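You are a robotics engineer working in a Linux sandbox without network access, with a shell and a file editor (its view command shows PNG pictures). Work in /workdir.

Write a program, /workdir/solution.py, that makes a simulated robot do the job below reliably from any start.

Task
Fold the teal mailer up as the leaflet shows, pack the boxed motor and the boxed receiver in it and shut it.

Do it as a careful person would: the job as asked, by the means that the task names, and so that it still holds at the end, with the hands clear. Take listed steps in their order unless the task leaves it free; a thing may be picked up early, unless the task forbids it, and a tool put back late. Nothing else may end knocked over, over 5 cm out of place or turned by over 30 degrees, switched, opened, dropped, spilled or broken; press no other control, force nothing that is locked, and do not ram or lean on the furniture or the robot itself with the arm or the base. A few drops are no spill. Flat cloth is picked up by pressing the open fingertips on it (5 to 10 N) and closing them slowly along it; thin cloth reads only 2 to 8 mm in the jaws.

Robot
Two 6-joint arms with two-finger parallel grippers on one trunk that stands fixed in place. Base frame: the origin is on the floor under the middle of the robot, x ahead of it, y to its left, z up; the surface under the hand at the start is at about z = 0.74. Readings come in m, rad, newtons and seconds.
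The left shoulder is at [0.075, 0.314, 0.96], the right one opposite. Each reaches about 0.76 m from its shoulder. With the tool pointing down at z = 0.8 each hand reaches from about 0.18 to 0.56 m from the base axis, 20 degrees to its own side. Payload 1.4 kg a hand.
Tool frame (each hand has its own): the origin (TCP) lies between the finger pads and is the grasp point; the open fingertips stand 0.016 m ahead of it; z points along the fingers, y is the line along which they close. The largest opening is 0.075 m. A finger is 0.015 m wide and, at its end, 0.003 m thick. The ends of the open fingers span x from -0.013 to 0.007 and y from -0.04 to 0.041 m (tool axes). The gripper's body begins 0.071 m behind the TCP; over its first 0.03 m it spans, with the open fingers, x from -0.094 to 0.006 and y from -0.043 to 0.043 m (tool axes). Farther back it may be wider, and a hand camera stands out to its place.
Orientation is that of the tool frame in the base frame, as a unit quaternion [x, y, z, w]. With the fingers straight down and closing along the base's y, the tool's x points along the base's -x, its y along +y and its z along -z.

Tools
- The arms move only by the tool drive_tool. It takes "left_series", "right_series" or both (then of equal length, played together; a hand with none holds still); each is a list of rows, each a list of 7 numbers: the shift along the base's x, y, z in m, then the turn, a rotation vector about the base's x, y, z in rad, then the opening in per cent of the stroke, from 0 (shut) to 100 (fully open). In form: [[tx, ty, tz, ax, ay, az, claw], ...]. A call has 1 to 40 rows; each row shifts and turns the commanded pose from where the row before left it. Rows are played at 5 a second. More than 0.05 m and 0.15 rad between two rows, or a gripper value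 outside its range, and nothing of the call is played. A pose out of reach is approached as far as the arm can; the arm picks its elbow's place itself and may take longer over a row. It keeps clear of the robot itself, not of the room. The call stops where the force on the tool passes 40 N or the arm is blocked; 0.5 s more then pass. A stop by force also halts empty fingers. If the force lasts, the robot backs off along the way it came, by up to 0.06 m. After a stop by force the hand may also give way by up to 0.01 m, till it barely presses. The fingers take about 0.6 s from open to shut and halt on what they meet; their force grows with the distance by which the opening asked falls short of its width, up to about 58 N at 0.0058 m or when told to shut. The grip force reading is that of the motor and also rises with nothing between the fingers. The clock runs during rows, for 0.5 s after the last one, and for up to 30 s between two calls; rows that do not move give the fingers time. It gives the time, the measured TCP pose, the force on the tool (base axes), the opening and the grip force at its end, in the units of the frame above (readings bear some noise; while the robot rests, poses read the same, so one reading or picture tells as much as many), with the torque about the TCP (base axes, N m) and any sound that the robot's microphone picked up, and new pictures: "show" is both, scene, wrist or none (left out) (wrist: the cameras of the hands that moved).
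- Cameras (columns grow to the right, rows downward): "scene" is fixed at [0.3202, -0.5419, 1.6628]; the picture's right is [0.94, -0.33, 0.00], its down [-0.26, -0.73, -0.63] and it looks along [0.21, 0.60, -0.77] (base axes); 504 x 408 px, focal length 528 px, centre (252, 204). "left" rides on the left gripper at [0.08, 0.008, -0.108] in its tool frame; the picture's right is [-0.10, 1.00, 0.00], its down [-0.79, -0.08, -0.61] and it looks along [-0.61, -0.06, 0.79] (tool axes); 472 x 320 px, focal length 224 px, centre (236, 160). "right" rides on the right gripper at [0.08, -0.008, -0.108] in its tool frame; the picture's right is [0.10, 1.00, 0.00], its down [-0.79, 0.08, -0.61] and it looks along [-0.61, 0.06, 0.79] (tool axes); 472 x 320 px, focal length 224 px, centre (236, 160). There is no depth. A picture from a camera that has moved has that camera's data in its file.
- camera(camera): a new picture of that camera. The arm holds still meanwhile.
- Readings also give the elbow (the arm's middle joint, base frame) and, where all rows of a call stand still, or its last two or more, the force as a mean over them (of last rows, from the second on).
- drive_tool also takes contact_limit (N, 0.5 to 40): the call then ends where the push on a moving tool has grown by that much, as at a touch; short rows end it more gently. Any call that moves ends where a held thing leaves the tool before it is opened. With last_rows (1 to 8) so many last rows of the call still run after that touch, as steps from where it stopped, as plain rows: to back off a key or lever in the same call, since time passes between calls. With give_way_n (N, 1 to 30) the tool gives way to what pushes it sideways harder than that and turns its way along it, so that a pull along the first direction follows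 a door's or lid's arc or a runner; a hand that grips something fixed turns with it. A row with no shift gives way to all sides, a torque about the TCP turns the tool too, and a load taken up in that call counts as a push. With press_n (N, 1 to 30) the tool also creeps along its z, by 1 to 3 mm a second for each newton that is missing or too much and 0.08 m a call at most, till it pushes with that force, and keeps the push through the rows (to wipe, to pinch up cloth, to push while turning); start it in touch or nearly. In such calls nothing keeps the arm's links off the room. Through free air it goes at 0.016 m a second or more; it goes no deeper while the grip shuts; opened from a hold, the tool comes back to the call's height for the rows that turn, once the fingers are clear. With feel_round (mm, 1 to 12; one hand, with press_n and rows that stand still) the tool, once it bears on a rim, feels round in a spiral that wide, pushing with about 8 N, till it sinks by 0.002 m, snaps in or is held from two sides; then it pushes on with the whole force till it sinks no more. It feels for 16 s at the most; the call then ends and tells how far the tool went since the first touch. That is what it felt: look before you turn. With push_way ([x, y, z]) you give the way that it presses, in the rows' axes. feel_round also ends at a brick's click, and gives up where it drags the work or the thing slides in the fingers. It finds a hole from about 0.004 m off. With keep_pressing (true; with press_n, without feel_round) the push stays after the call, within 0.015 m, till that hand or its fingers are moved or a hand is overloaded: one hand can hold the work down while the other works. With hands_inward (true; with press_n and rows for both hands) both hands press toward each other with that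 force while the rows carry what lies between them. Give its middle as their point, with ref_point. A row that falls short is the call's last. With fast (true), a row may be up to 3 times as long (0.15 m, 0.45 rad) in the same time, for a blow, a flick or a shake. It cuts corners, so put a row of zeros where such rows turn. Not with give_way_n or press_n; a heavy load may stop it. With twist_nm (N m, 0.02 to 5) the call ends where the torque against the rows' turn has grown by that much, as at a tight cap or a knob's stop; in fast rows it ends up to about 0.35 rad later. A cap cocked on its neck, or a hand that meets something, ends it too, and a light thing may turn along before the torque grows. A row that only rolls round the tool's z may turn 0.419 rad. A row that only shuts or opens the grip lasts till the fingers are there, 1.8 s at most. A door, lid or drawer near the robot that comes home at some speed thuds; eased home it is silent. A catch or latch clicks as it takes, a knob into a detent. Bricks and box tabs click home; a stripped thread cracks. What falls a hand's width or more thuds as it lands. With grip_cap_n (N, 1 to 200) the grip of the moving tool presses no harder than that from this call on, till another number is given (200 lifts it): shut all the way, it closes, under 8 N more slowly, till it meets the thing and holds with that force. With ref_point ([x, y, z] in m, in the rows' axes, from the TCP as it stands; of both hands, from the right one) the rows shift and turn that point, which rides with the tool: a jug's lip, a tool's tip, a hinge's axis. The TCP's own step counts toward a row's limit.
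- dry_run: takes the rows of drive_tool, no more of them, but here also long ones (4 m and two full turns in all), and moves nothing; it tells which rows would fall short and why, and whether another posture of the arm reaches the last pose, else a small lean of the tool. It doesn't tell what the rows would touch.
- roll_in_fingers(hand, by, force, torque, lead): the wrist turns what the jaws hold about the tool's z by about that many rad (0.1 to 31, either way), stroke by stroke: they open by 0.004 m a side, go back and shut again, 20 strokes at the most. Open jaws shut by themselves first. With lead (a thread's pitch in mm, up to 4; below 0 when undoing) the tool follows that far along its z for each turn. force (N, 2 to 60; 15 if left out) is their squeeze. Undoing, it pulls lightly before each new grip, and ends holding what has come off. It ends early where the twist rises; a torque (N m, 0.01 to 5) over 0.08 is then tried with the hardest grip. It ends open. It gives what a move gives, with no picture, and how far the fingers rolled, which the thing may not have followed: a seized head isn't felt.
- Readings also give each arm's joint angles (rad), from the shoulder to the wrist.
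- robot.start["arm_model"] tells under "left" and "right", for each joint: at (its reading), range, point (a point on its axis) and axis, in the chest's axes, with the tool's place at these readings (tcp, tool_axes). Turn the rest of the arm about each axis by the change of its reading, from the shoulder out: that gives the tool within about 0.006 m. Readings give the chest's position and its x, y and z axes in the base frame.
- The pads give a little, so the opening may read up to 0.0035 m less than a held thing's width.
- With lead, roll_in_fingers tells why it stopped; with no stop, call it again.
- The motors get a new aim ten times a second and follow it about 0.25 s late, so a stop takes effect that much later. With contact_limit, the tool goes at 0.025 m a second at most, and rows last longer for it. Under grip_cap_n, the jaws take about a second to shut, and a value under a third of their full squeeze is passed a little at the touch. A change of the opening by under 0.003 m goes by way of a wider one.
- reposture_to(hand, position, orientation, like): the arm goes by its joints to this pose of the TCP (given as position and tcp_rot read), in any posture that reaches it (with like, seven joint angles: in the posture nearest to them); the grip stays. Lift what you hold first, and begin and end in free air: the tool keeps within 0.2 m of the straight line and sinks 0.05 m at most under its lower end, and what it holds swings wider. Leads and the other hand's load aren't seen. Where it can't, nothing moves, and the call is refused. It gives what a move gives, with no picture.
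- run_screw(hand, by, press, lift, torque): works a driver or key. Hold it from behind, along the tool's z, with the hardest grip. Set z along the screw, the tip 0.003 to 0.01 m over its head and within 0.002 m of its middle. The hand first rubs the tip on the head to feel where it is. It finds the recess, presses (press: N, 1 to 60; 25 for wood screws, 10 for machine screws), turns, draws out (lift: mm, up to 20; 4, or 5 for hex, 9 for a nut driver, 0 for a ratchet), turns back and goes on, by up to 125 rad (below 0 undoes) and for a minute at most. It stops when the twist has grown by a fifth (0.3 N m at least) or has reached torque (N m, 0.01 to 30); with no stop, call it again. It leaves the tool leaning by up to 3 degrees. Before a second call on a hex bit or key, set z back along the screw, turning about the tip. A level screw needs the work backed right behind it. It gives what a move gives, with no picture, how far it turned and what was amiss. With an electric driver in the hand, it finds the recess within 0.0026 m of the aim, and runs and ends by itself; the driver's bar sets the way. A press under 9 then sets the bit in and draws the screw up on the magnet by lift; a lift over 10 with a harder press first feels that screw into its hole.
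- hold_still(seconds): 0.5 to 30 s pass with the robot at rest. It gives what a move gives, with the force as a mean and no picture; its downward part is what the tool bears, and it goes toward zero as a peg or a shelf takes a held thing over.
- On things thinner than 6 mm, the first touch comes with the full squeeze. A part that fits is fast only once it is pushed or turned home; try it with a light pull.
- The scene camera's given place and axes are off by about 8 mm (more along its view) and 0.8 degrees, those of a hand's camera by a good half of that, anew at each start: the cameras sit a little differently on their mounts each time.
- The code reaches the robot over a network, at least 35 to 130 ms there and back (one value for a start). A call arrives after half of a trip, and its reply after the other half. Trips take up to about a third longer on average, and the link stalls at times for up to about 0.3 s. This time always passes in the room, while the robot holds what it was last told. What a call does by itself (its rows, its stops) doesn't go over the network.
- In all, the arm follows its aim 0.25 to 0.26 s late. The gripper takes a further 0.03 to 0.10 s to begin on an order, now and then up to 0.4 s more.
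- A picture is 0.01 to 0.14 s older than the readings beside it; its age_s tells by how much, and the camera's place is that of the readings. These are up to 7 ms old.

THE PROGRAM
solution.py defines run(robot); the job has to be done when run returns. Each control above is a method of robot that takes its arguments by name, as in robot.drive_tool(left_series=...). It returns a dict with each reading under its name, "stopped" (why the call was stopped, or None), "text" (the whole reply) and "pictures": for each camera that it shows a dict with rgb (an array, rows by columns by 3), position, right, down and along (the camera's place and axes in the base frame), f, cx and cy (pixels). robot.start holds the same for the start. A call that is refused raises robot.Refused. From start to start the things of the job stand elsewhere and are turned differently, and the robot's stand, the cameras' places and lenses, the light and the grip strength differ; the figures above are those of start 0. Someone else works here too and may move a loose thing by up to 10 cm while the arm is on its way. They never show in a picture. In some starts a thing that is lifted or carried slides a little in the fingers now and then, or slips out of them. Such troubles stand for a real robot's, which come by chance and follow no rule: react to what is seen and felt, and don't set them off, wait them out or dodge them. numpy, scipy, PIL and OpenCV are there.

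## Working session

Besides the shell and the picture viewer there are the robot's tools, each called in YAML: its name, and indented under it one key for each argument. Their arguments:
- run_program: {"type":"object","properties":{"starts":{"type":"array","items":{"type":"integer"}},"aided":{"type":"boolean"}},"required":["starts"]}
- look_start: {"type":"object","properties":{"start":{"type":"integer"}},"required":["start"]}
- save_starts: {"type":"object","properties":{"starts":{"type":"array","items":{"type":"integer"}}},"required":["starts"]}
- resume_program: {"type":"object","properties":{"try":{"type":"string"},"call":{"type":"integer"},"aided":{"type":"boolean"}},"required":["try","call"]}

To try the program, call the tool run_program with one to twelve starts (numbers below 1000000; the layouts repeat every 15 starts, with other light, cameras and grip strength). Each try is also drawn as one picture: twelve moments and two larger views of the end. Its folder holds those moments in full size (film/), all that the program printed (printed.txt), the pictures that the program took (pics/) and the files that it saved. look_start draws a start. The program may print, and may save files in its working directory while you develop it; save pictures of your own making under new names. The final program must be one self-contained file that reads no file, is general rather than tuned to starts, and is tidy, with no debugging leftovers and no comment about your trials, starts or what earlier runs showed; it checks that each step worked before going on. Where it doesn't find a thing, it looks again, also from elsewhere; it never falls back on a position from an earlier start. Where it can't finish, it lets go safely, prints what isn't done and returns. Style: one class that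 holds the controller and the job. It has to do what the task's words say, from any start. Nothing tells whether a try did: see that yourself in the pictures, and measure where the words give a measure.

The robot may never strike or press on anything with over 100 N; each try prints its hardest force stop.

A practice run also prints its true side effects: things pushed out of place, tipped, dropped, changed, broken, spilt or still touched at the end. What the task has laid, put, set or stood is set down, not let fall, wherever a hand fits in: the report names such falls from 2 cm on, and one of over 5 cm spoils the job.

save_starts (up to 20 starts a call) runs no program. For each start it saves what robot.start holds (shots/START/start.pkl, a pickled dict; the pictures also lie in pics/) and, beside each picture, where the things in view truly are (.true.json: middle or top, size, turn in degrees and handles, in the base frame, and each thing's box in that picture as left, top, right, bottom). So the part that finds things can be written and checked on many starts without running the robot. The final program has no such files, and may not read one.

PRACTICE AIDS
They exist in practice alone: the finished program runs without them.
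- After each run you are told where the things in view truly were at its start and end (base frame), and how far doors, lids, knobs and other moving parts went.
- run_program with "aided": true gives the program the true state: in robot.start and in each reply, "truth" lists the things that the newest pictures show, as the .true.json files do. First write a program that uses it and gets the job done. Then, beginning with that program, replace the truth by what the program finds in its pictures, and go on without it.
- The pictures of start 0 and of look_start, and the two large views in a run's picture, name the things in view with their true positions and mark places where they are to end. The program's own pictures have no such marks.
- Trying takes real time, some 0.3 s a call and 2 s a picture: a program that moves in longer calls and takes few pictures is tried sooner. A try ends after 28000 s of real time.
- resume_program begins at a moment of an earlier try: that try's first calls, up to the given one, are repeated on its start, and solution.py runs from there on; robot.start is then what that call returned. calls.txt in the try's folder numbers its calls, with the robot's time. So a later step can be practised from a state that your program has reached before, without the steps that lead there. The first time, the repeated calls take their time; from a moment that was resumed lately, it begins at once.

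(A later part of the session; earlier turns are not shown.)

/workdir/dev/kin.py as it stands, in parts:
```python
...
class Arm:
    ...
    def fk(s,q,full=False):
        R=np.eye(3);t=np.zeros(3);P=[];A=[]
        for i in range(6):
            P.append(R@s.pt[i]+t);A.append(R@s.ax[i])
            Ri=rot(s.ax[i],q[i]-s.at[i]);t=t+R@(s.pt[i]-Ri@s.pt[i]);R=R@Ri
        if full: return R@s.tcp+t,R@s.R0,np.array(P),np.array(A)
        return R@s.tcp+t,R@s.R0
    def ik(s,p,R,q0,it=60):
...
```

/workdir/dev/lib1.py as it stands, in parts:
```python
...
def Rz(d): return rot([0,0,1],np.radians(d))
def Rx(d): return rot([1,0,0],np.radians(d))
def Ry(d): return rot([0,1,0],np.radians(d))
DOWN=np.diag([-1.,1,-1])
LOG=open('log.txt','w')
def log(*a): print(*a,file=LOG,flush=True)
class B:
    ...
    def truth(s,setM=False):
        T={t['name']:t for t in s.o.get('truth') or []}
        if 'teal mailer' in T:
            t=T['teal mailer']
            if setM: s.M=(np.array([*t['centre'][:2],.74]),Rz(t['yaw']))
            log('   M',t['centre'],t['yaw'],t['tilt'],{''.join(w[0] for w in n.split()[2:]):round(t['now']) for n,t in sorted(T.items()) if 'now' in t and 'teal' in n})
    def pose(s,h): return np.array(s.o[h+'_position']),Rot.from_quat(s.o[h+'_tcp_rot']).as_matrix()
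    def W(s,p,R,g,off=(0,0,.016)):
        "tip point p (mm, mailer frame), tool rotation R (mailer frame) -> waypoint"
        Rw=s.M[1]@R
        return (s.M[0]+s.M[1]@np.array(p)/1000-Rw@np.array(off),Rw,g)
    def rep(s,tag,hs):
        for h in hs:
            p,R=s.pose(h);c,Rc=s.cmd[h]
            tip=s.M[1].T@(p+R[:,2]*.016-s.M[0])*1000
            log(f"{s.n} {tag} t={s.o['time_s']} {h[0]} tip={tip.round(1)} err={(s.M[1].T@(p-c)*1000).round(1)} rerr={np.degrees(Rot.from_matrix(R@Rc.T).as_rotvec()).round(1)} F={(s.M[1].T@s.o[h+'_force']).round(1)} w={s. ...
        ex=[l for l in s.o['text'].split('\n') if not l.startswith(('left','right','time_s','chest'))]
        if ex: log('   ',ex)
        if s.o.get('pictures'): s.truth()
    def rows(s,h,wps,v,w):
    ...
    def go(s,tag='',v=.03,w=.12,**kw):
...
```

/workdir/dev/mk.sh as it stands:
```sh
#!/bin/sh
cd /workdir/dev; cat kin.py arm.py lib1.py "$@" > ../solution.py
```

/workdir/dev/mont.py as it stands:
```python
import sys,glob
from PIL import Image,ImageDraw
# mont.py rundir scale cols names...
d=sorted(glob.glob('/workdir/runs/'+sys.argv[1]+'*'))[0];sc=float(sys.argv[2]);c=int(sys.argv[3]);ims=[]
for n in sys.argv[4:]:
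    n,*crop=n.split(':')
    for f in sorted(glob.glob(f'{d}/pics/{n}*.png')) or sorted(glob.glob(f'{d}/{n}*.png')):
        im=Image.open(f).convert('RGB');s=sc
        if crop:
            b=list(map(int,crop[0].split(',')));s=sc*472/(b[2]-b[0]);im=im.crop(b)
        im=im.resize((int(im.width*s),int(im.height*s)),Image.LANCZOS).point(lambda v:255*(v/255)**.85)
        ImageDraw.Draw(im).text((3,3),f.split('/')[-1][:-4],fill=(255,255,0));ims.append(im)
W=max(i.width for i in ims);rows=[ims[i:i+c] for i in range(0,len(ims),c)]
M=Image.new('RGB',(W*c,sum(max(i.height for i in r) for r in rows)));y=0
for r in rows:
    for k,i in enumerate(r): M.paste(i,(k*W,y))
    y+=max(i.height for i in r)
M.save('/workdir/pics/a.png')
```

View /workdir/pics/a.png

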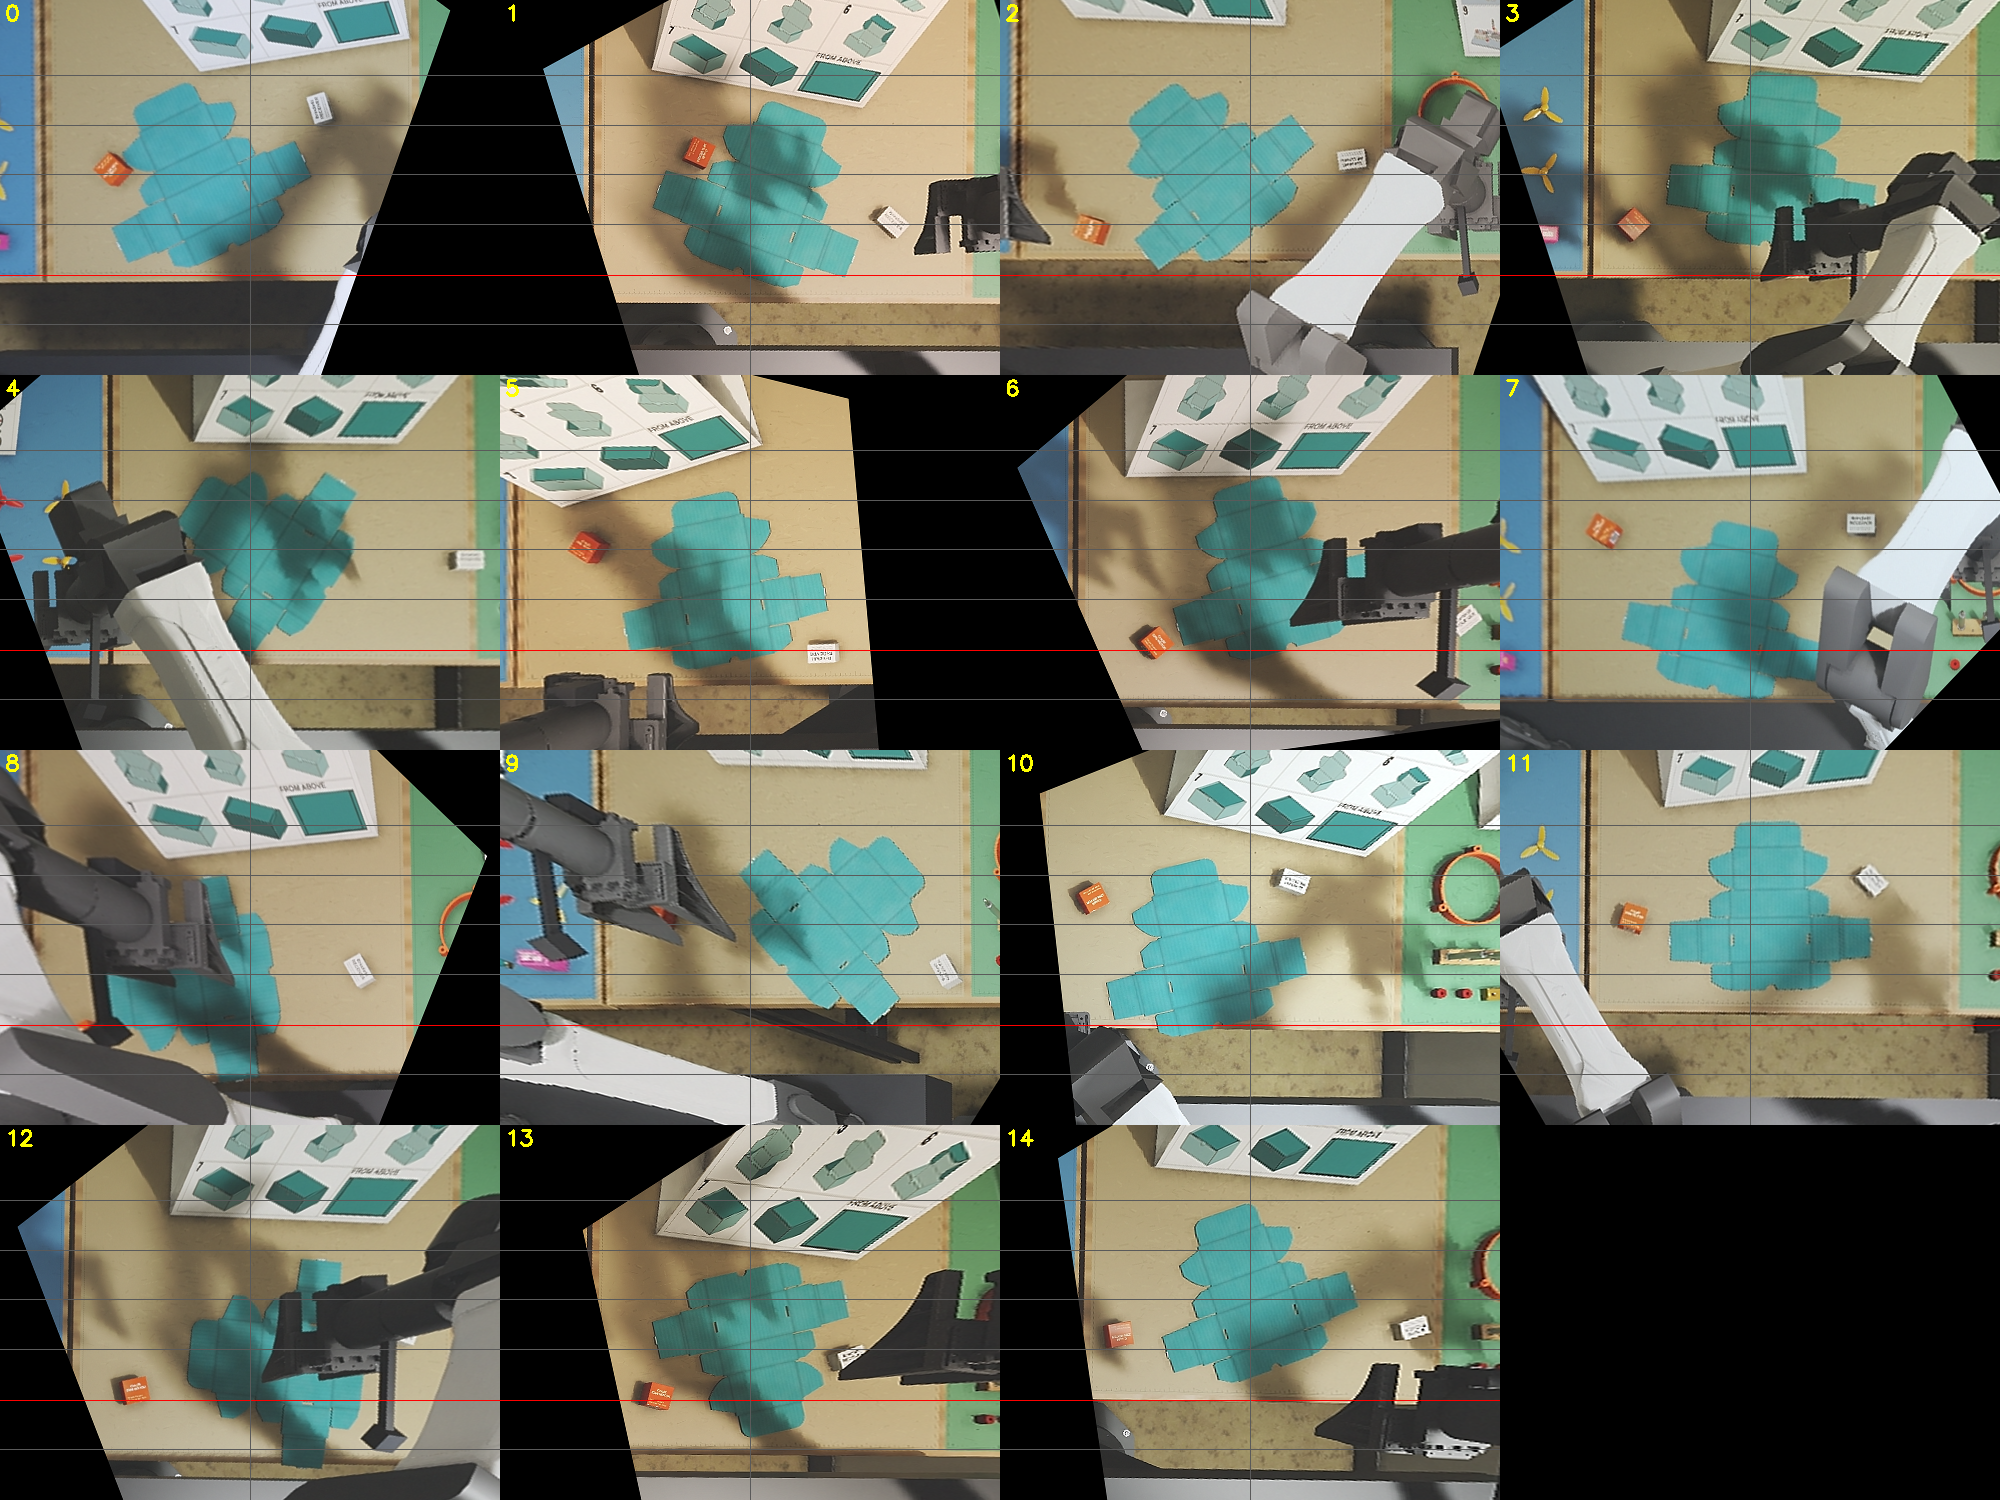

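```bash
cd /workdir/dev; cat > e3.py <<'E'
def run(robot):
    b=B(robot);W=b.W
    D=Rz(90)@DOWN   # camera towards the front wall
    RL=Rx(15)@D
    b.go('app',left=[W([-30,25,120],RL,100),W([-30,25,15],RL,100)],right=W([200,-100,200],D,0))
    b.go('press',left=W([-30,25,-18],RL,100),v=.005)
    b.M=(np.array([.355,0,.74]),Rz(-90))
    b.go('drag',left=W([-30,25,-18],RL,100),v=.01,show='scene')
    b.truth(True)
    RR=Rz(40)@Rx(50)@Rz(90)@D
    def arc(a,r=40): 
        t=np.radians(a);return W([40,-44.5-r*np.cos(t),r*np.sin(t)],RR,0)
    b.go('app',right=[W([60,-125,100],RR,0),W([60,-125,-22],RR,0),W([40,-85,-22],RR,0)],v=.015,show='both')
    for a in (0,15,30,50,70,90):
        b.go(f'lift{a}',right=arc(a),v=.005,show='scene')
    b.go('back',right=arc(30,70),v=.01,show='scene')
    b.o=robot.hold_still(seconds=10);b.go('wait',right=arc(30,70),show='scene')
    b.go('fold',right=[arc(a) for a in (30,50,70,90,110,130)],v=.01,show='scene')
    b.go('back',right=[arc(a) for a in (110,90,70)]+[arc(40,70)],v=.01,show='scene')
E
./mk.sh e3.py
```

```text
(no output)
```

run_program:
  starts: [3]
  aided: true

```text
start 3: the program ran to its end; ended at 40 s after 15 calls; force stops 0; side effects: mb box is still touched; picture: runs/006_start3/film.png
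truly, at the start (base frame, m): teal mailer middle [0.452, -0.034, 0.741], turned -96.0 degrees; boxed motor middle [0.39, 0.242, 0.75], turned 45.0 degrees; teal mailer inside top [0.456, -0.034, 0.743], turned -96.0 degrees; boxed receiver middle [0.404, -0.3, 0.748], turned 23.0 degrees; teal mailer right front ear middle [0.371, -0.125, 0.741], turned to -0.0 degrees (shut 90.0, open 0.0); teal mailer right inner wall middle [0.434, -0.208, 0.741], turned to -0.0 degrees (shut 90.0, open 0.0); teal mailer right wall top middle [0.437, -0.177, 0.741], turned to -0.0 degrees (shut 90.0, open 0.0); teal mailer right outer wall middle [0.441, -0.145, 0.741], turned to -0.0 degrees (shut 90.0, open 0.0); teal mailer left front ear middle [0.39, 0.072, 0.741], turned to -0.0 degrees (shut 90.0, open 0.0); teal mailer front wall middle [0.379, -0.026, 0.741], turned to 0.0 degrees (shut 90.0, open 0.0); teal mailer right back ear middle [0.513, -0.139, 0.741], turned to 0.0 degrees (shut 90.0, open 0.0); teal mailer left outer wall middle [0.462, 0.078, 0.741], turned to -0.0 degrees (shut 90.0, open 0.0); teal mailer left wall top middle [0.466, 0.11, 0.741], turned to -0.0 degrees (shut 90.0, open 0.0); teal mailer left inner wall middle [0.469, 0.14, 0.741], turned to -0.0 degrees (shut 90.0, open 0.0); teal mailer back wall middle [0.524, -0.041, 0.741], turned to -0.0 degrees (shut 90.0, open 0.0); teal mailer right lid wing middle [0.586, -0.14, 0.741], turned to 0.0 degrees (shut 90.0, open 0.0)
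truly, at the end (base frame, m): teal mailer middle [0.411, -0.019, 0.741], turned -89.0 degrees; boxed motor middle [0.39, 0.242, 0.75], turned 45.0 degrees; teal mailer inside top [0.415, -0.019, 0.743], turned -89.0 degrees; boxed receiver middle [0.404, -0.3, 0.748], turned 23.0 degrees; teal mailer back wall middle [0.484, -0.017, 0.741], turned to 0.0 degrees (shut 90.0, open 0.0); teal mailer left outer wall middle [0.408, 0.093, 0.742], turned to 0.0 degrees (shut 90.0, open 0.0); teal mailer left back ear middle [0.48, 0.082, 0.742], turned to 0.0 degrees (shut 90.0, open 0.0); teal mailer front wall middle [0.338, -0.02, 0.742], turned to 0.1 degrees (shut 90.0, open 0.0); teal mailer left front ear middle [0.337, 0.079, 0.742], turned to 0.0 degrees (shut 90.0, open 0.0); teal mailer left wall top middle [0.408, 0.125, 0.742], turned to -0.0 degrees (shut 90.0, open 0.0); teal mailer lid middle [0.555, -0.016, 0.742], turned to -0.0 degrees (shut 90.0, open 0.0); teal mailer left inner wall middle [0.407, 0.156, 0.742], turned to -0.0 degrees (shut 90.0, open 0.0); teal mailer left lid wing middle [0.553, 0.076, 0.742], turned to 0.0 degrees (shut 90.0, open 0.0); teal mailer right back ear middle [0.484, -0.116, 0.742], turned to 0.0 degrees (shut 90.0, open 0.0); teal mailer right outer wall middle [0.413, -0.131, 0.742], turned to -0.0 degrees (shut 90.0, open 0.0); teal mailer right front ear middle [0.341, -0.119, 0.742], turned to 0.0 degrees (shut 90.0, open 0.0)
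truly, parts that move: teal mailer right front ear turns from 90 (shut) to 0 (open) degrees: -0 at the start, -0 to -0 on the way, 0 at the end; teal mailer right inner wall turns from 90 (shut) to 0 (open) degrees: -0 at the start, -0 to -0 on the way, -0 at the end; teal mailer right wall top turns from 90 (shut) to 0 (open) degrees: -0 at the start, -0 to -0 on the way, -0 at the end; teal mailer right outer wall turns from 90 (shut) to 0 (open) degrees: -0 at the start, -0 to -0 on the way, -0 at the end; teal mailer left front ear turns from 90 (shut) to 0 (open) degrees: -0 at the start, -0 to -0 on the way, 0 at the end; teal mailer front wall turns from 90 (shut) to 0 (open) degrees: 0 at the start, 0 to 0.1 on the way, 0.1 at the end; teal mailer right back ear turns from 90 (shut) to 0 (open) degrees: 0 at the start, 0 to 0 on the way, 0 at the end; teal mailer left outer wall turns from 90 (shut) to 0 (open) degrees: -0 at the start, -0 to -0 on the way, 0 at the end
```

```bash
cd /workdir/runs/006_start3; cut -c1-190 log.txt; python3 /workdir/dev/mont.py 006 1.0 4 '0[0-9][1-9]_scene:100,90,380,330'
```

```text
   M [0.452, -0.034, 0.741] -96.0 0 {'bw': 0, 'fw': 0, 'lfe': 0, 'liw': 0, 'low': 0, 'lwt': 0, 'rbe': 0, 'rfe': 0, 'riw': 0, 'rlw': 0, 'row': 0, 'rwt': 0}
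1 app t=3.2 l tip=[-26.7  27.1  23.3] err=[3.1 2.  8.2] rerr=[-1.1 -0.5 -0. ] F=[1.3 3.2 0.1] w=0.0753 
1 app t=3.2 r tip=[198.4 -99.4 198.2] err=[-1.5  0.6 -1.8] rerr=[0.1 0.1 0.4] F=[-1.3  1.9  0.8] w=0.0 
2 press t=5.2 l tip=[-26.6  27.6   6.5] err=[ 3.2  2.5 24.4] rerr=[-0.9 -0.3  0.1] F=[-0.5 -1.9  6.6] w=0.0752 
3 drag t=8.0 l tip=[-6.5 69.3 10.5] err=[22.3 42.  27.6] rerr=[-4.7 -8.6  0.2] F=[3.2 6.8 6.2] w=0.0752 
   M [0.412, -0.019, 0.741] -89.0 0 {'bw': 0, 'fw': 0, 'lbe': 0, 'lfe': 0, 'liw': 0, 'llw': 0, 'low': 0, 'lwt': 0, 'l': 0, 'rbe': 0, 'rfe': 0, 'row': 0}
   M [0.412, -0.019, 0.741] -89.0 0 {'bw': 0, 'fw': 0, 'lbe': 0, 'lfe': 0, 'liw': 0, 'llw': 0, 'low': 0, 'lwt': 0, 'l': 0, 'rbe': 0, 'rfe': 0, 'row': 0}
4 app t=13.0 r tip=[  61.3 -121.9  100.5] err=[ 21.1 -37.  122.4] rerr=[ 0.2 -0.1 -1. ] F=[-0.2  0.3  2.6] w=0.0 
   M [0.412, -0.019, 0.741] -89.0 0 {'bw': 0, 'fw': 0, 'lbe': 0, 'lfe': 0, 'liw': 0, 'llw': 0, 'low': 0, 'lwt': 0, 'l': 0, 'rbe': 0, 'rfe': 0, 'row': 0}
5 lift0 t=14.6 r tip=[  64.8 -124.5  115.2] err=[ 24.6 -40.  115.3] rerr=[-0.6  0.4 -0.7] F=[-1.6  0.4 -3.4] w=0.0 
   M [0.411, -0.019, 0.741] -89.0 0 {'bw': 0, 'fw': 0, 'lbe': 0, 'lfe': 0, 'liw': 0, 'llw': 0, 'low': 0, 'lwt': 0, 'l': 0, 'rbe': 0, 'rfe': 0, 'row': 0}
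6 lift15 t=15.7 r tip=[  64.6 -123.7  126. ] err=[ 24.4 -40.7 115.8] rerr=[-0.4  0.2 -0.7] F=[-0.  -0.1 -1.9] w=0.0 
   M [0.411, -0.019, 0.741] -89.0 0 {'bw': 0, 'fw': 0, 'lbe': 0, 'lfe': 0, 'liw': 0, 'llw': 0, 'low': 0, 'lwt': 0, 'l': 0, 'rbe': 0, 'rfe': 0, 'row': 0}
7 lift30 t=16.9 r tip=[  63.5 -120.9  135.1] err=[ 23.4 -41.7 115.2] rerr=[-0.4  0.3 -0.4] F=[-0.7 -0.6 -2.3] w=0.0 
   M [0.411, -0.019, 0.741] -89.0 0 {'bw': 0, 'fw': 0, 'lbe': 0, 'lfe': 0, 'liw': 0, 'llw': 0, 'low': 0, 'lwt': 0, 'l': 0, 'rbe': 0, 'rfe': 0, 'row': 0}
8 lift50 t=18.1 r tip=[  64.5 -111.1  146. ] err=[ 24.3 -40.9 115.5] rerr=[-0.5  0.4 -0.3] F=[-0.  -0.8 -3.6] w=0.0 
   M [0.411, -0.019, 0.741] -89.0 0 {'bw': 0, 'fw': 0, 'lbe': 0, 'lfe': 0, 'liw': 0, 'llw': 0, 'low': 0, 'lwt': 0, 'l': 0, 'rbe': 0, 'rfe': 0, 'row': 0}
9 lift70 t=19.2 r tip=[ 63.2 -99.7 155.8] err=[ 23.1 -41.6 118.2] rerr=[ 0.1  0.  -0.4] F=[ 1.4 -1.7 -0.6] w=0.0 
   M [0.411, -0.019, 0.741] -89.0 0 {'bw': 0, 'fw': 0, 'lbe': 0, 'lfe': 0, 'liw': 0, 'llw': 0, 'low': 0, 'lwt': 0, 'l': 0, 'rbe': 0, 'rfe': 0, 'row': 0}
10 lift90 t=20.4 r tip=[ 63.  -85.3 157.5] err=[ 22.9 -40.9 117.5] rerr=[-0.1  0.1 -0.4] F=[ 1.7 -2.3  0.2] w=0.0 
   M [0.411, -0.019, 0.741] -89.0 0 {'bw': 0, 'fw': 0, 'lbe': 0, 'lfe': 0, 'liw': 0, 'llw': 0, 'low': 0, 'lwt': 0, 'l': 0, 'rbe': 0, 'rfe': 0, 'row': 0}
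11 back t=22.4 r tip=[  58.3 -142.5  156.7] err=[ 18.4 -37.4 121.6] rerr=[ 0.4 -0.1  0.1] F=[-1.5  1.1 -0.2] w=0.0 
   M [0.411, -0.019, 0.741] -89.0 0 {'bw': 0, 'fw': 0, 'lbe': 0, 'lfe': 0, 'liw': 0, 'llw': 0, 'low': 0, 'lwt': 0, 'l': 0, 'rbe': 0, 'rfe': 0, 'row': 0}
12 wait t=33.7 r tip=[  59.  -142.9  156. ] err=[ 19.1 -37.8 120.9] rerr=[0.4 0.1 0.1] F=[-1.4  1.3 -0.4] w=0.0 
   M [0.411, -0.019, 0.741] -89.0 0 {'bw': 0, 'fw': 0, 'lbe': 0, 'lfe': 0, 'liw': 0, 'llw': 0, 'low': 0, 'lwt': 0, 'l': 0, 'rbe': 0, 'rfe': 0, 'row': 0}
13 fold t=36.9 r tip=[ 64.5 -63.2 145.7] err=[ 24.3 -44.3 115.3] rerr=[-0.8  0.7 -0.4] F=[ 2.2 -3.1 -0.1] w=0.0 
   M [0.411, -0.019, 0.741] -89.0 0 {'bw': 0, 'fw': 0, 'lbe': 0, 'lfe': 0, 'liw': 0, 'llw': 0, 'low': 0, 'lwt': 0, 'l': 0, 'rbe': 0, 'rfe': 0, 'row': 0}
14 back t=39.8 r tip=[  57.6 -135.2  167.7] err=[ 17.7 -37.1 122.6] rerr=[ 0.5 -0.1  0.2] F=[-1.4  0.9 -1.1] w=0.0 
   M [0.411, -0.019, 0.741] -89.0 0 {'bw': 0, 'fw': 0, 'lbe': 0, 'lfe': 0, 'liw': 0, 'llw': 0, 'low': 0, 'lwt': 0, 'l': 0, 'rbe': 0, 'rfe': 0, 'row': 0}
```

View /workdir/pics/a.png

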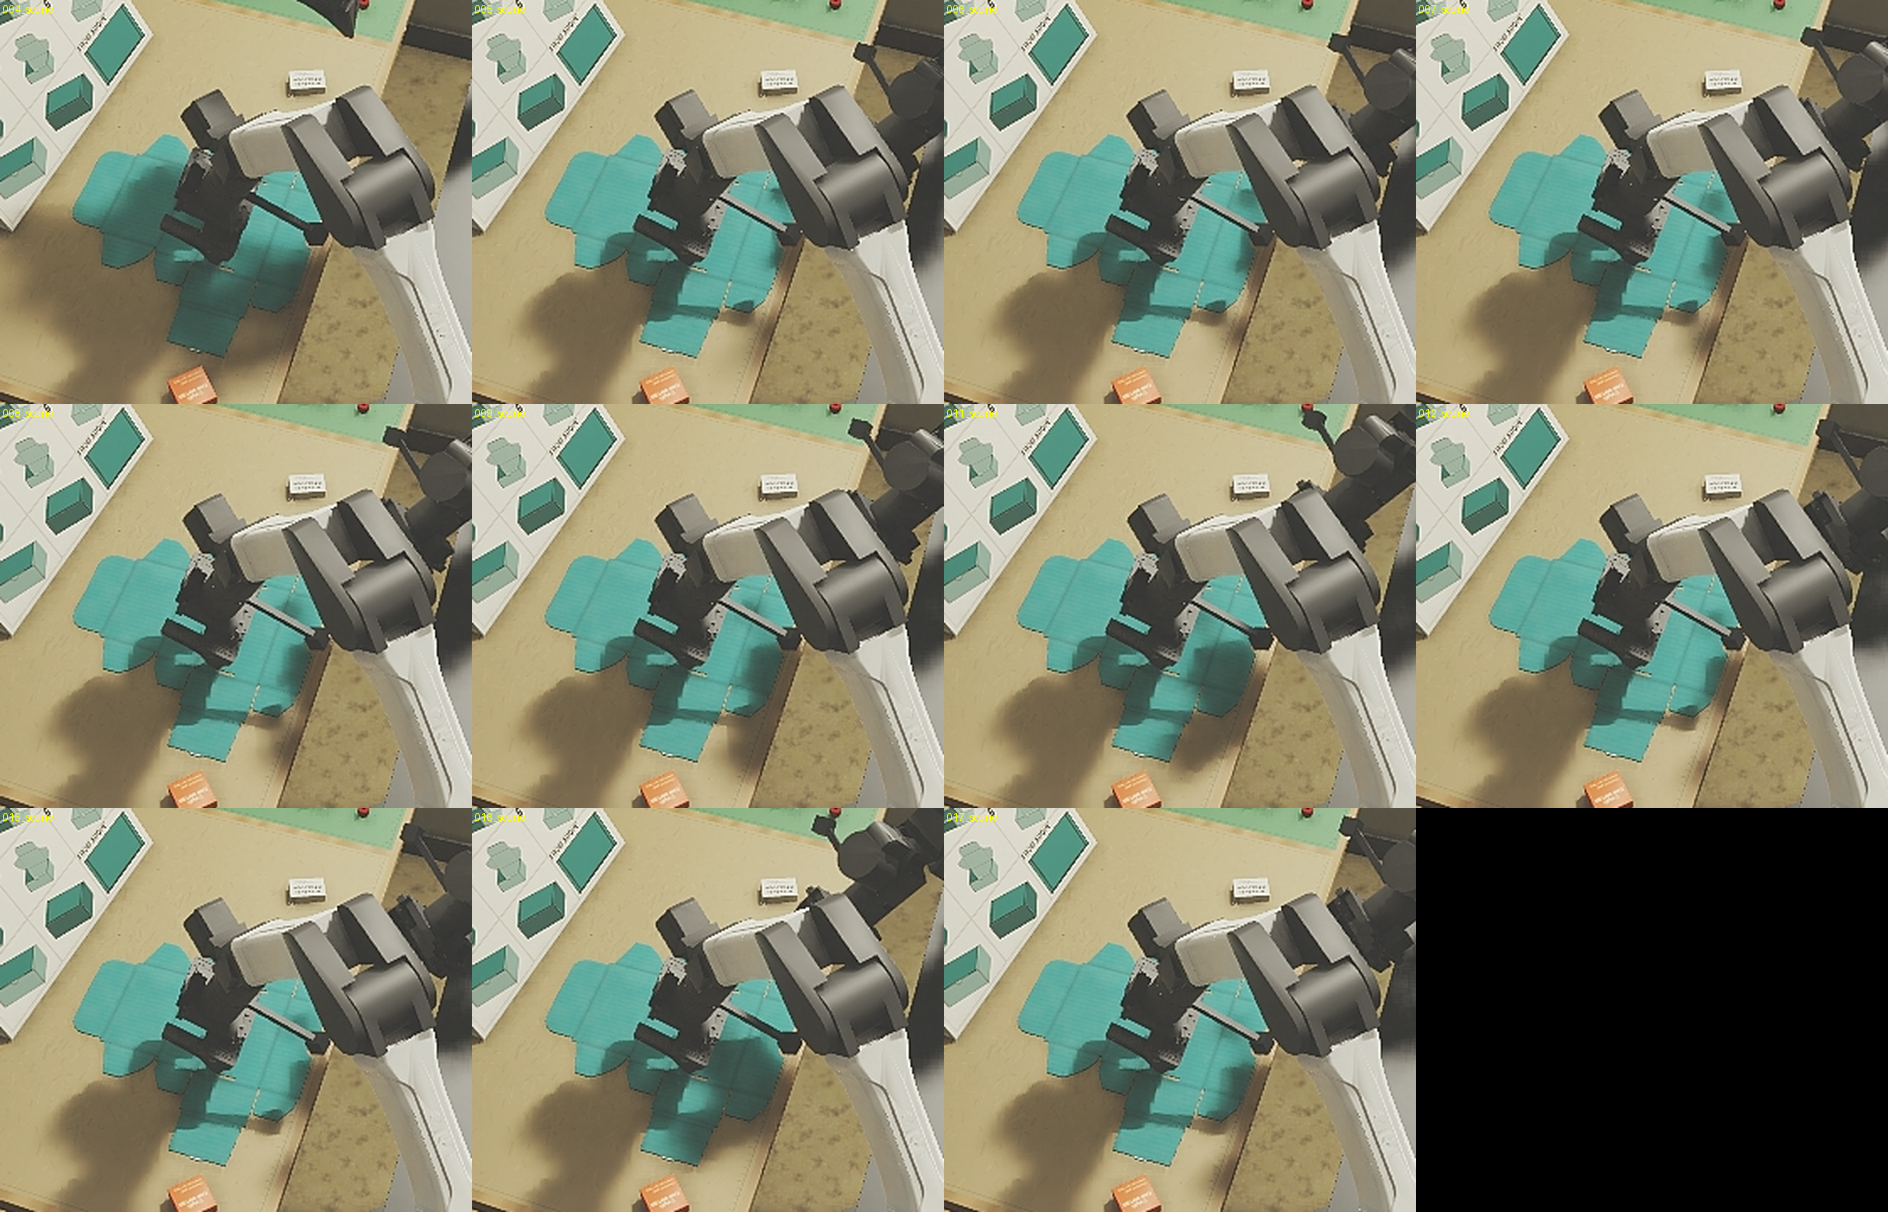

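```bash
cd /workdir/dev; python3 - <<'E'
s=open('lib1.py').read()
s=s.replace("""if not l.startswith(('left','right','time_s','chest'))]""","""if not l.startswith(('left_','right_','left joints','right joints','time_s','chest','stops so far'))]""")
s+='''    def dry(s,tag,**tg):
        a={h+'_series':s.rows(h,w if isinstance(w,list) else [w],.03,.12)[0] for h,w in tg.items()}
        o=s.r.dry_run(**a);log('DRY',tag,o['text'] if isinstance(o,dict) else o,[k for k in o])
'''
open('lib1.py','w').write(s)
E
cat > e3.py <<'E'
def run(robot):
    b=B(robot);W=b.W
    D=Rz(90)@DOWN   # camera towards the front wall
    RR=Rz(40)@Rx(50)@Rz(90)@D
    b.dry('a',right=[W([60,-125,100],RR,0),W([60,-125,-22],RR,0),W([40,-85,-22],RR,0)])
    b.go('app',right=[W([60,-125,100],RR,0)])
    b.dry('a',right=[W([60,-125,-22],RR,0),W([40,-85,-22],RR,0)])
    b.go('app',right=[W([60,-125,-10],RR,0)],v=.015,show='both')
    log(b.o['text'])
E
./mk.sh e3.py
```

```text
(no output)
```

resume_program:
  try: "runs/006_start3"
  call: 3
  aided: true

```text
start 3: the program ran to its end; ended at 14 s after 4 calls; force stops 0; side effects: mb box is still touched; picture: runs/007_start3/film.png
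truly, at the start (base frame, m): teal mailer middle [0.452, -0.034, 0.741], turned -96.0 degrees; boxed motor middle [0.39, 0.242, 0.75], turned 45.0 degrees; teal mailer inside top [0.456, -0.034, 0.743], turned -96.0 degrees; boxed receiver middle [0.404, -0.3, 0.748], turned 23.0 degrees; teal mailer right front ear middle [0.371, -0.125, 0.741], turned to -0.0 degrees (shut 90.0, open 0.0); teal mailer right inner wall middle [0.434, -0.208, 0.741], turned to -0.0 degrees (shut 90.0, open 0.0); teal mailer right wall top middle [0.437, -0.177, 0.741], turned to -0.0 degrees (shut 90.0, open 0.0); teal mailer right outer wall middle [0.441, -0.145, 0.741], turned to -0.0 degrees (shut 90.0, open 0.0); teal mailer left front ear middle [0.39, 0.072, 0.741], turned to -0.0 degrees (shut 90.0, open 0.0); teal mailer front wall middle [0.379, -0.026, 0.741], turned to 0.0 degrees (shut 90.0, open 0.0); teal mailer right back ear middle [0.513, -0.139, 0.741], turned to 0.0 degrees (shut 90.0, open 0.0); teal mailer left outer wall middle [0.462, 0.078, 0.741], turned to -0.0 degrees (shut 90.0, open 0.0); teal mailer left wall top middle [0.466, 0.11, 0.741], turned to -0.0 degrees (shut 90.0, open 0.0); teal mailer left inner wall middle [0.469, 0.14, 0.741], turned to -0.0 degrees (shut 90.0, open 0.0); teal mailer back wall middle [0.524, -0.041, 0.741], turned to -0.0 degrees (shut 90.0, open 0.0); teal mailer right lid wing middle [0.586, -0.14, 0.741], turned to 0.0 degrees (shut 90.0, open 0.0)
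truly, at the end (base frame, m): teal mailer middle [0.411, -0.019, 0.741], turned -89.0 degrees; boxed motor middle [0.39, 0.242, 0.75], turned 45.0 degrees; teal mailer inside top [0.415, -0.019, 0.743], turned -89.0 degrees; boxed receiver middle [0.404, -0.3, 0.748], turned 23.0 degrees; teal mailer back wall middle [0.484, -0.017, 0.741], turned to 0.0 degrees (shut 90.0, open 0.0); teal mailer left outer wall middle [0.408, 0.093, 0.742], turned to 0.0 degrees (shut 90.0, open 0.0); teal mailer left back ear middle [0.48, 0.082, 0.742], turned to 0.1 degrees (shut 90.0, open 0.0); teal mailer front wall middle [0.338, -0.021, 0.742], turned to 0.1 degrees (shut 90.0, open 0.0); teal mailer left front ear middle [0.337, 0.078, 0.742], turned to 0.0 degrees (shut 90.0, open 0.0); teal mailer left wall top middle [0.408, 0.125, 0.742], turned to -0.0 degrees (shut 90.0, open 0.0); teal mailer right front ear middle [0.342, -0.12, 0.742], turned to -0.0 degrees (shut 90.0, open 0.0); teal mailer lid middle [0.555, -0.016, 0.742], turned to -0.0 degrees (shut 90.0, open 0.0); teal mailer left inner wall middle [0.407, 0.156, 0.742], turned to -0.0 degrees (shut 90.0, open 0.0); teal mailer left lid wing middle [0.553, 0.077, 0.742], turned to 0.0 degrees (shut 90.0, open 0.0); teal mailer right back ear middle [0.485, -0.116, 0.742], turned to 0.0 degrees (shut 90.0, open 0.0); teal mailer right outer wall middle [0.414, -0.131, 0.742], turned to -0.0 degrees (shut 90.0, open 0.0)
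truly, parts that move: teal mailer right front ear turns from 90 (shut) to 0 (open) degrees: -0 at the start, -0 to -0 on the way, -0 at the end; teal mailer right inner wall turns from 90 (shut) to 0 (open) degrees: -0 at the start, -0 to -0 on the way, -0 at the end; teal mailer right wall top turns from 90 (shut) to 0 (open) degrees: -0 at the start, -0 to -0 on the way, -0 at the end; teal mailer right outer wall turns from 90 (shut) to 0 (open) degrees: -0 at the start, -0 to -0 on the way, -0 at the end; teal mailer left front ear turns from 90 (shut) to 0 (open) degrees: -0 at the start, -0 to -0 on the way, 0 at the end; teal mailer front wall turns from 90 (shut) to 0 (open) degrees: 0 at the start, 0 to 0.1 on the way, 0.1 at the end; teal mailer right back ear turns from 90 (shut) to 0 (open) degrees: 0 at the start, 0 to 0 on the way, 0 at the end; teal mailer left outer wall turns from 90 (shut) to 0 (open) degrees: -0 at the start, -0 to -0 on the way, 0 at the end
```

```bash
cd /workdir/runs/007*; cut -c1-690 log.txt; cat calls.txt
```

```text
   M [0.411, -0.019, 0.741] -89.0 0 {'bw': 0, 'fw': 0, 'lbe': 0, 'lfe': 0, 'liw': 0, 'llw': 0, 'low': 0, 'lwt': 0, 'l': 0, 'rbe': 0, 'rfe': 0, 'row': 0}
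DRY a right hand would fall short: row 22, 23, 24, 25, 26 (row 22: the arm would meet the robot's body; short by 0.02 m and 0.0 rad; no clear posture reaches the last pose from here; it does with the tool turned by [-0.175, 0.192, 0.0] rad about the base axes) ['stopped', 'text', 'right hand would fall short', 'truth', 'pictures']
1 app t=12.9 r tip=[  61.4 -123.3  104.5] err=[1.3 1.6 4.5] rerr=[ 0.3  0.  -0.8] F=[-0.1  0.8  1.9] w=0.0 
DRY a right hand would fall short: row 1, 2, 3, 4, 5 (row 1: the arm would meet the robot's body; short by 0.02 m and 0.0 rad; no clear posture reaches the last pose from here; it does with the tool turned by [-0.175, 0.192, 0.0] rad about the base axes) ['stopped', 'text', 'right hand would fall short', 'truth', 'pictures']
2 app t=13.8 r tip=[  61.4 -123.3   99.3] err=[  1.3   1.6 109.3] rerr=[ 0.3  0.  -0.8] F=[0.  0.  1.9] w=0.0 
    ["right hand out of reach, approached as far as the arm can: row 1 (row 1: the arm would meet the robot's body; short by 0.008 m and 0.0 rad)"]
   M [0.411, -0.019, 0.741] -89.0 0 {'bw': 0, 'fw': 0, 'lbe': 0, 'lfe': 0, 'liw': 0, 'llw': 0, 'low': 0, 'lwt': 0, 'l': 0, 'rbe': 0, 'rfe': 0, 'row': 0}
time_s: 13.8
left_position: [0.4166, 0.0081, 0.7647]
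left_tcp_rot: [-0.005, 0.978, -0.038, 0.206]
left_force: [5.5, -2.4, 6.2]
left_ft_torque: [0.27, -0.04, -0.16]
left_gripper_width: 0.0752
left_grip_force: 0.1
left_joint angles: [0.702, 0.757, 0.0, 1.684, 0.33, 1.777, 0.672]
left_elbow: [0.2123, 0.1697, 1.1519]
right_position: [0.2794, -0.0905, 0.8496]
right_tcp_rot: [0.821, -0.382, 0.177, -0.385]
right_force: [0.0, 0.0, 1.9]
right_ft_torque: [-0.05, 0.04, -0.06]
right_gripper_width: 0.0
right_grip_force: 45.4
right_joint angles: [1.042, -0.063, 0.0, 2.916, -0.559, 1.829, -1.344]
right_elbow: [0.0597, -0.2945, 1.225]
right hand out of reach, approached as far as the arm can: row 1 (row 1: the arm would meet the robot's body; short by 0.008 m and 0.0 rad)
right joints allow a turn about the tool's z of: [1.396, 0.0]
chest position: [-0.0001, 0.0, 0.9599]
chest axes: [[1.0, 0.0, 0.0], [0.0, 1.0, 0.0], [0.0, 0.0, 1.0]]
1 3.2 s drive_tool
2 5.2 s drive_tool
3 8.1 s drive_tool
4 8.2 s dry_run
5 12.9 s drive_tool
6 13.0 s dry_run
7 13.8 s drive_tool
```

```bash
cd /workdir/dev; python3 - <<'E'
s=open('lib1.py').read()
s=s.replace("""        ex=[l for""","""            q=np.array(s.o[h+'_joint angles'])[J];qc,_=s.arm[h].ik(c,Rc,q);pp,_,P,A=s.arm[h].fk(q,True)
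            tau=np.cross(A,pp-P)@np.array(s.o[h+'_force'])+A@np.array(s.o[h+'_ft_torque'])
            print(h[0],*q,*(qc-q),*tau,file=JL,flush=True)
        ex=[l for""").replace("def log(","JL=open('joints.txt','w')\ndef log(")
s=s.replace("round(t['now']) for n,t in sorted(T.items()) if 'now' in t and 'teal' in n","round(t['now']) for n,t in sorted(T.items()) if 'now' in t and 'teal' in n and abs(t['now'])>.7")
open('lib1.py','w').write(s)
E
cat > e4.py <<'E'
def run(robot):
    b=B(robot);W=b.W
    D=Rz(90)@DOWN   # camera towards the front wall
    RL=Rx(22)@Ry(-20)@D
    o=(0,-.015,.016)
    b.go('app',left=[W([-30,0,120],RL,0),W([-30,0,15],RL,0)],right=[W([215,20,120],D,40,o)])
    b.go('hold',left=W([-30,0,-25],RL,0),v=.005)
    for tilt in (10,25,40):
        RR=Ry(tilt)@D
        b.go('app',right=[W([218,20,30],RR,40,o),W([218,20,10],RR,40,o)],v=.01)
        b.go('down',right=W([218,20,-4],RR,40,o),v=.004)
        b.go('push',right=W([186,20,-2],RR,40,o),v=.004,show='wrist')
        for x,z in ((186,12),(186,22),(184,35),(178,50)):
            b.go('lift',right=W([x,20,z],RR,40,o),v=.004,show='wrist')
        b.go('off',right=W([230,20,60],RR,40,o),v=.01,show='wrist')
E
./mk.sh e4.py
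```

```text
(no output)
```

run_program:
  starts: [3]
  aided: true

```text
start 3: the program ran to its end; ended at 44 s after 26 calls; force stops 0; side effects: mb box is still touched; picture: runs/008_start3/film.png
truly, at the start (base frame, m): teal mailer middle [0.452, -0.034, 0.741], turned -96.0 degrees; boxed motor middle [0.39, 0.242, 0.75], turned 45.0 degrees; teal mailer inside top [0.456, -0.034, 0.743], turned -96.0 degrees; boxed receiver middle [0.404, -0.3, 0.748], turned 23.0 degrees; teal mailer right front ear middle [0.371, -0.125, 0.741], turned to -0.0 degrees (shut 90.0, open 0.0); teal mailer right inner wall middle [0.434, -0.208, 0.741], turned to -0.0 degrees (shut 90.0, open 0.0); teal mailer right wall top middle [0.437, -0.177, 0.741], turned to -0.0 degrees (shut 90.0, open 0.0); teal mailer right outer wall middle [0.441, -0.145, 0.741], turned to -0.0 degrees (shut 90.0, open 0.0); teal mailer left front ear middle [0.39, 0.072, 0.741], turned to -0.0 degrees (shut 90.0, open 0.0); teal mailer front wall middle [0.379, -0.026, 0.741], turned to 0.0 degrees (shut 90.0, open 0.0); teal mailer right back ear middle [0.513, -0.139, 0.741], turned to 0.0 degrees (shut 90.0, open 0.0); teal mailer left outer wall middle [0.462, 0.078, 0.741], turned to -0.0 degrees (shut 90.0, open 0.0); teal mailer left wall top middle [0.466, 0.11, 0.741], turned to -0.0 degrees (shut 90.0, open 0.0); teal mailer left inner wall middle [0.469, 0.14, 0.741], turned to -0.0 degrees (shut 90.0, open 0.0); teal mailer back wall middle [0.524, -0.041, 0.741], turned to -0.0 degrees (shut 90.0, open 0.0); teal mailer right lid wing middle [0.586, -0.14, 0.741], turned to 0.0 degrees (shut 90.0, open 0.0)
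truly, at the end (base frame, m): teal mailer middle [0.457, -0.039, 0.741], turned -96.0 degrees; boxed motor middle [0.39, 0.242, 0.75], turned 45.0 degrees; teal mailer inside top [0.461, -0.039, 0.743], turned -96.0 degrees; boxed receiver middle [0.404, -0.3, 0.748], turned 23.0 degrees; teal mailer left outer wall middle [0.468, 0.072, 0.742], turned to 0.0 degrees (shut 90.0, open 0.0); teal mailer right inner wall middle [0.439, -0.213, 0.742], turned to -0.1 degrees (shut 90.0, open 0.0); teal mailer back wall middle [0.53, -0.046, 0.741], turned to 0.0 degrees (shut 90.0, open 0.0); teal mailer front wall middle [0.384, -0.032, 0.742], turned to 0.1 degrees (shut 90.0, open 0.0); teal mailer left back ear middle [0.538, 0.052, 0.742], turned to 0.0 degrees (shut 90.0, open 0.0); teal mailer left front ear middle [0.396, 0.067, 0.742], turned to 0.0 degrees (shut 90.0, open 0.0); teal mailer left wall top middle [0.471, 0.104, 0.742], turned to -0.0 degrees (shut 90.0, open 0.0); teal mailer right wall top middle [0.442, -0.182, 0.742], turned to -0.3 degrees (shut 90.0, open 0.0); teal mailer right outer wall middle [0.445, -0.15, 0.742], turned to 0.3 degrees (shut 90.0, open 0.0); teal mailer left inner wall middle [0.475, 0.135, 0.742], turned to -0.0 degrees (shut 90.0, open 0.0); teal mailer lid middle [0.6, -0.054, 0.742], turned to -0.0 degrees (shut 90.0, open 0.0); teal mailer left lid wing middle [0.609, 0.038, 0.742], turned to 0.0 degrees (shut 90.0, open 0.0)
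truly, parts that move: teal mailer right front ear turns from 90 (shut) to 0 (open) degrees: -0 at the start, -0 to -0 on the way, -0 at the end; teal mailer right inner wall turns from 90 (shut) to 0 (open) degrees: -0 at the start, -0.1 to 12.8 on the way, -0.1 at the end; teal mailer right wall top turns from 90 (shut) to 0 (open) degrees: -0 at the start, -0.3 to 13.2 on the way, -0.3 at the end; teal mailer right outer wall turns from 90 (shut) to 0 (open) degrees: -0 at the start, -0 to 3.2 on the way, 0.3 at the end; teal mailer left front ear turns from 90 (shut) to 0 (open) degrees: -0 at the start, -0 to -0 on the way, 0 at the end; teal mailer front wall turns from 90 (shut) to 0 (open) degrees: 0 at the start, 0 to 0.1 on the way, 0.1 at the end; teal mailer right back ear turns from 90 (shut) to 0 (open) degrees: 0 at the start, 0 to 0 on the way, 0 at the end; teal mailer left outer wall turns from 90 (shut) to 0 (open) degrees: -0 at the start, -0 to -0 on the way, 0 at the end
```

```bash
cd /workdir/runs/008*; cut -c1-160 log.txt; python3 /workdir/dev/mont.py 008 0.66 6 '0[0-9][0-9]_right:120,20,360,200'
```

```text
   M [0.452, -0.034, 0.741] -96.0 0 {}
1 app t=3.0 l tip=[-30.8   4.1  22.7] err=[-0.7  3.8  7.6] rerr=[-0.1 -1.   0.1] F=[-1.1 -1.4  1.6] w=0.0 
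1 app t=3.0 r tip=[198.3  19.4 123.3] err=[-1.6 -0.8  3.3] rerr=[ 0.3 -0.6  0.3] F=[ 0.1 -4.  -1.1] w=0.0301 
2 hold t=5.2 l tip=[-24.4   7.6   8.3] err=[ 5.1  7.3 33. ] rerr=[-1.9 -1.3 -0.5] F=[-4.2 -5.8 12.6] w=0.0 
3 app t=8.0 r tip=[203.6  22.7  19.1] err=[0.3 2.5 6.5] rerr=[-0.5 -0.7 -0. ] F=[-0.3  0.8  1.4] w=0.0301 
4 down t=9.3 r tip=[203.3  23.    4.4] err=[-0.1  2.8  5.8] rerr=[-0.4 -0.8 -0.1] F=[-0.6  0.5  1.1] w=0.0301 
5 push t=11.7 r tip=[190.1  19.4   3.1] err=[18.1 -0.6  2.6] rerr=[-2.9  0.1 -0.1] F=[ 4.6 -2.7  1.1] w=0.0306 
   M [0.456, -0.038, 0.741] -96.0 0 {}
6 lift t=13.1 r tip=[177.1  16.4   8.6] err=[ 5.6 -3.4 -6. ] rerr=[-0.9  0.8  0.3] F=[ 1.1 -1.7 -0.5] w=0.03 
   M [0.456, -0.038, 0.741] -96.0 0 {}
7 lift t=14.2 r tip=[175.6  15.1  15.4] err=[ 4.2 -4.6 -9.2] rerr=[-0.8  1.   0.2] F=[ 0.2 -1.4 -1. ] w=0.03 
   M [0.456, -0.038, 0.741] -96.0 0 {}
8 lift t=15.6 r tip=[174.7  16.5  29.1] err=[ 5.2 -3.3 -8.5] rerr=[-0.9  0.9  0.1] F=[ 0.4  0.5 -1.4] w=0.03 
   M [0.456, -0.038, 0.741] -96.0 0 {}
9 lift t=17.2 r tip=[168.2  15.6  44.4] err=[ 4.7 -4.2 -8.2] rerr=[-0.9  1.  -0. ] F=[-0.1 -0.7 -1.8] w=0.03 
   M [0.456, -0.038, 0.741] -96.0 0 {}
10 off t=19.0 r tip=[213.7  22.4  57.3] err=[-1.7  2.4 -5.3] rerr=[-0.6  0.2 -0.1] F=[-1.1  0.5 -0.1] w=0.03 
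   M [0.456, -0.038, 0.741] -96.0 0 {}
11 app t=20.5 r tip=[205.1  23.7  21.2] err=[0.5 3.5 5. ] rerr=[-0.5 -0.8  0.1] F=[0.1 0.6 1.6] w=0.03 
12 down t=21.9 r tip=[205.3  23.6   9.6] err=[0.7 3.4 7.4] rerr=[-0.5 -0.8  0.1] F=[-0.2  1.1  3. ] w=0.0299 
13 push t=24.3 r tip=[190.2  24.    8.8] err=[17.   3.8  4.8] rerr=[-3.1 -0.1 -0.6] F=[ 3.9 -1.3  3.6] w=0.0302 
   M [0.456, -0.039, 0.741] -96.0 0 {}
14 lift t=25.6 r tip=[190.2  23.8   9.9] err=[17.   3.6 -8.1] rerr=[-3.1 -0.1 -0.6] F=[ 3.3  1.2 -0.2] w=0.0303 
   M [0.456, -0.039, 0.741] -96.0 0 {}
15 lift t=26.8 r tip=[177.3  19.3  19.9] err=[ 4.6 -0.7 -8.3] rerr=[-1.   0.1  0.3] F=[ 0.5 -1.3 -0.5] w=0.0302 
   M [0.456, -0.039, 0.741] -96.0 0 {}
16 lift t=28.2 r tip=[175.7  15.6  33.1] err=[ 5.1 -4.2 -8.1] rerr=[-0.7  0.9 -0. ] F=[-0.   2.2 -2.8] w=0.0302 
   M [0.456, -0.039, 0.741] -96.0 0 {}
17 lift t=29.8 r tip=[168.9  16.8  47.8] err=[ 4.3 -3.  -8.4] rerr=[-0.6  0.9 -0. ] F=[-0.2 -0.4 -1.5] w=0.0302 
   M [0.456, -0.039, 0.741] -96.0 0 {}
18 off t=31.5 r tip=[216.2  16.6  59. ] err=[-0.3 -3.2 -7.2] rerr=[-0.4  0.8 -0.1] F=[-1.5  1.9 -0.4] w=0.0302 
   M [0.456, -0.039, 0.741] -96.0 0 {}
19 app t=33.1 r tip=[207.   22.6  25.7] err=[0.4 2.4 6.2] rerr=[-0.7 -0.5 -0.2] F=[-0.6 -0.9  1.8] w=0.0302 
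20 down t=34.5 r tip=[207.   22.5  15.3] err=[0.4 2.3 9.8] rerr=[-0.7 -0.4 -0.3] F=[-0.7 -2.8  3.8] w=0.03 
21 push t=36.8 r tip=[194.5  25.8  15.5] err=[19.7  5.5  8.1] rerr=[-1.5  0.3 -1.6] F=[7.9 2.8 6.3] w=0.0301 
   M [0.457, -0.039, 0.741] -96.0 0 {}
22 lift t=38.2 r tip=[194.   25.7  16.2] err=[19.   5.4 -5. ] rerr=[-2.6  0.1 -1.2] F=[6.2 4.1 1.8] w=0.0301 
   M [0.457, -0.039, 0.741] -96.0 0 {}
23 lift t=39.4 r tip=[193.6  24.9  21. ] err=[ 18.4   4.6 -10.1] rerr=[-3.2 -0.4 -0.9] F=[ 5.1  5.  -2.2] w=0.0302 
   M [0.457, -0.039, 0.741] -96.0 0 {'riw': 1, 'row': 2, 'rwt': 1}
24 lift t=40.8 r tip=[192.2  24.3  31.5] err=[ 19.    4.  -12.6] rerr=[-3.2 -0.4 -0.7] F=[ 5.3  0.4 -0.7] w=0.0302 
   M [0.457, -0.039, 0.741] -96.0 0 {'riw': 5, 'row': 3, 'rwt': 6}
25 lift t=42.3 r tip=[186.5  24.6  47.2] err=[ 19.3   4.2 -11.9] rerr=[-3.2 -0.7 -0.8] F=[ 5.3 -0.1 -1. ] w=0.0302 
   M [0.457, -0.039, 0.741] -96.0 0 {'riw': 13, 'row': 3, 'rwt': 13}
26 off t=44.1 r tip=[219.4  17.4  65.2] err=[ 0.7 -2.5 -4.3] rerr=[-0.9  0.6 -0. ] F=[-1.1 -2.3 -0.7] w=0.03 
   M [0.457, -0.039, 0.741] -96.0 0 {}
```

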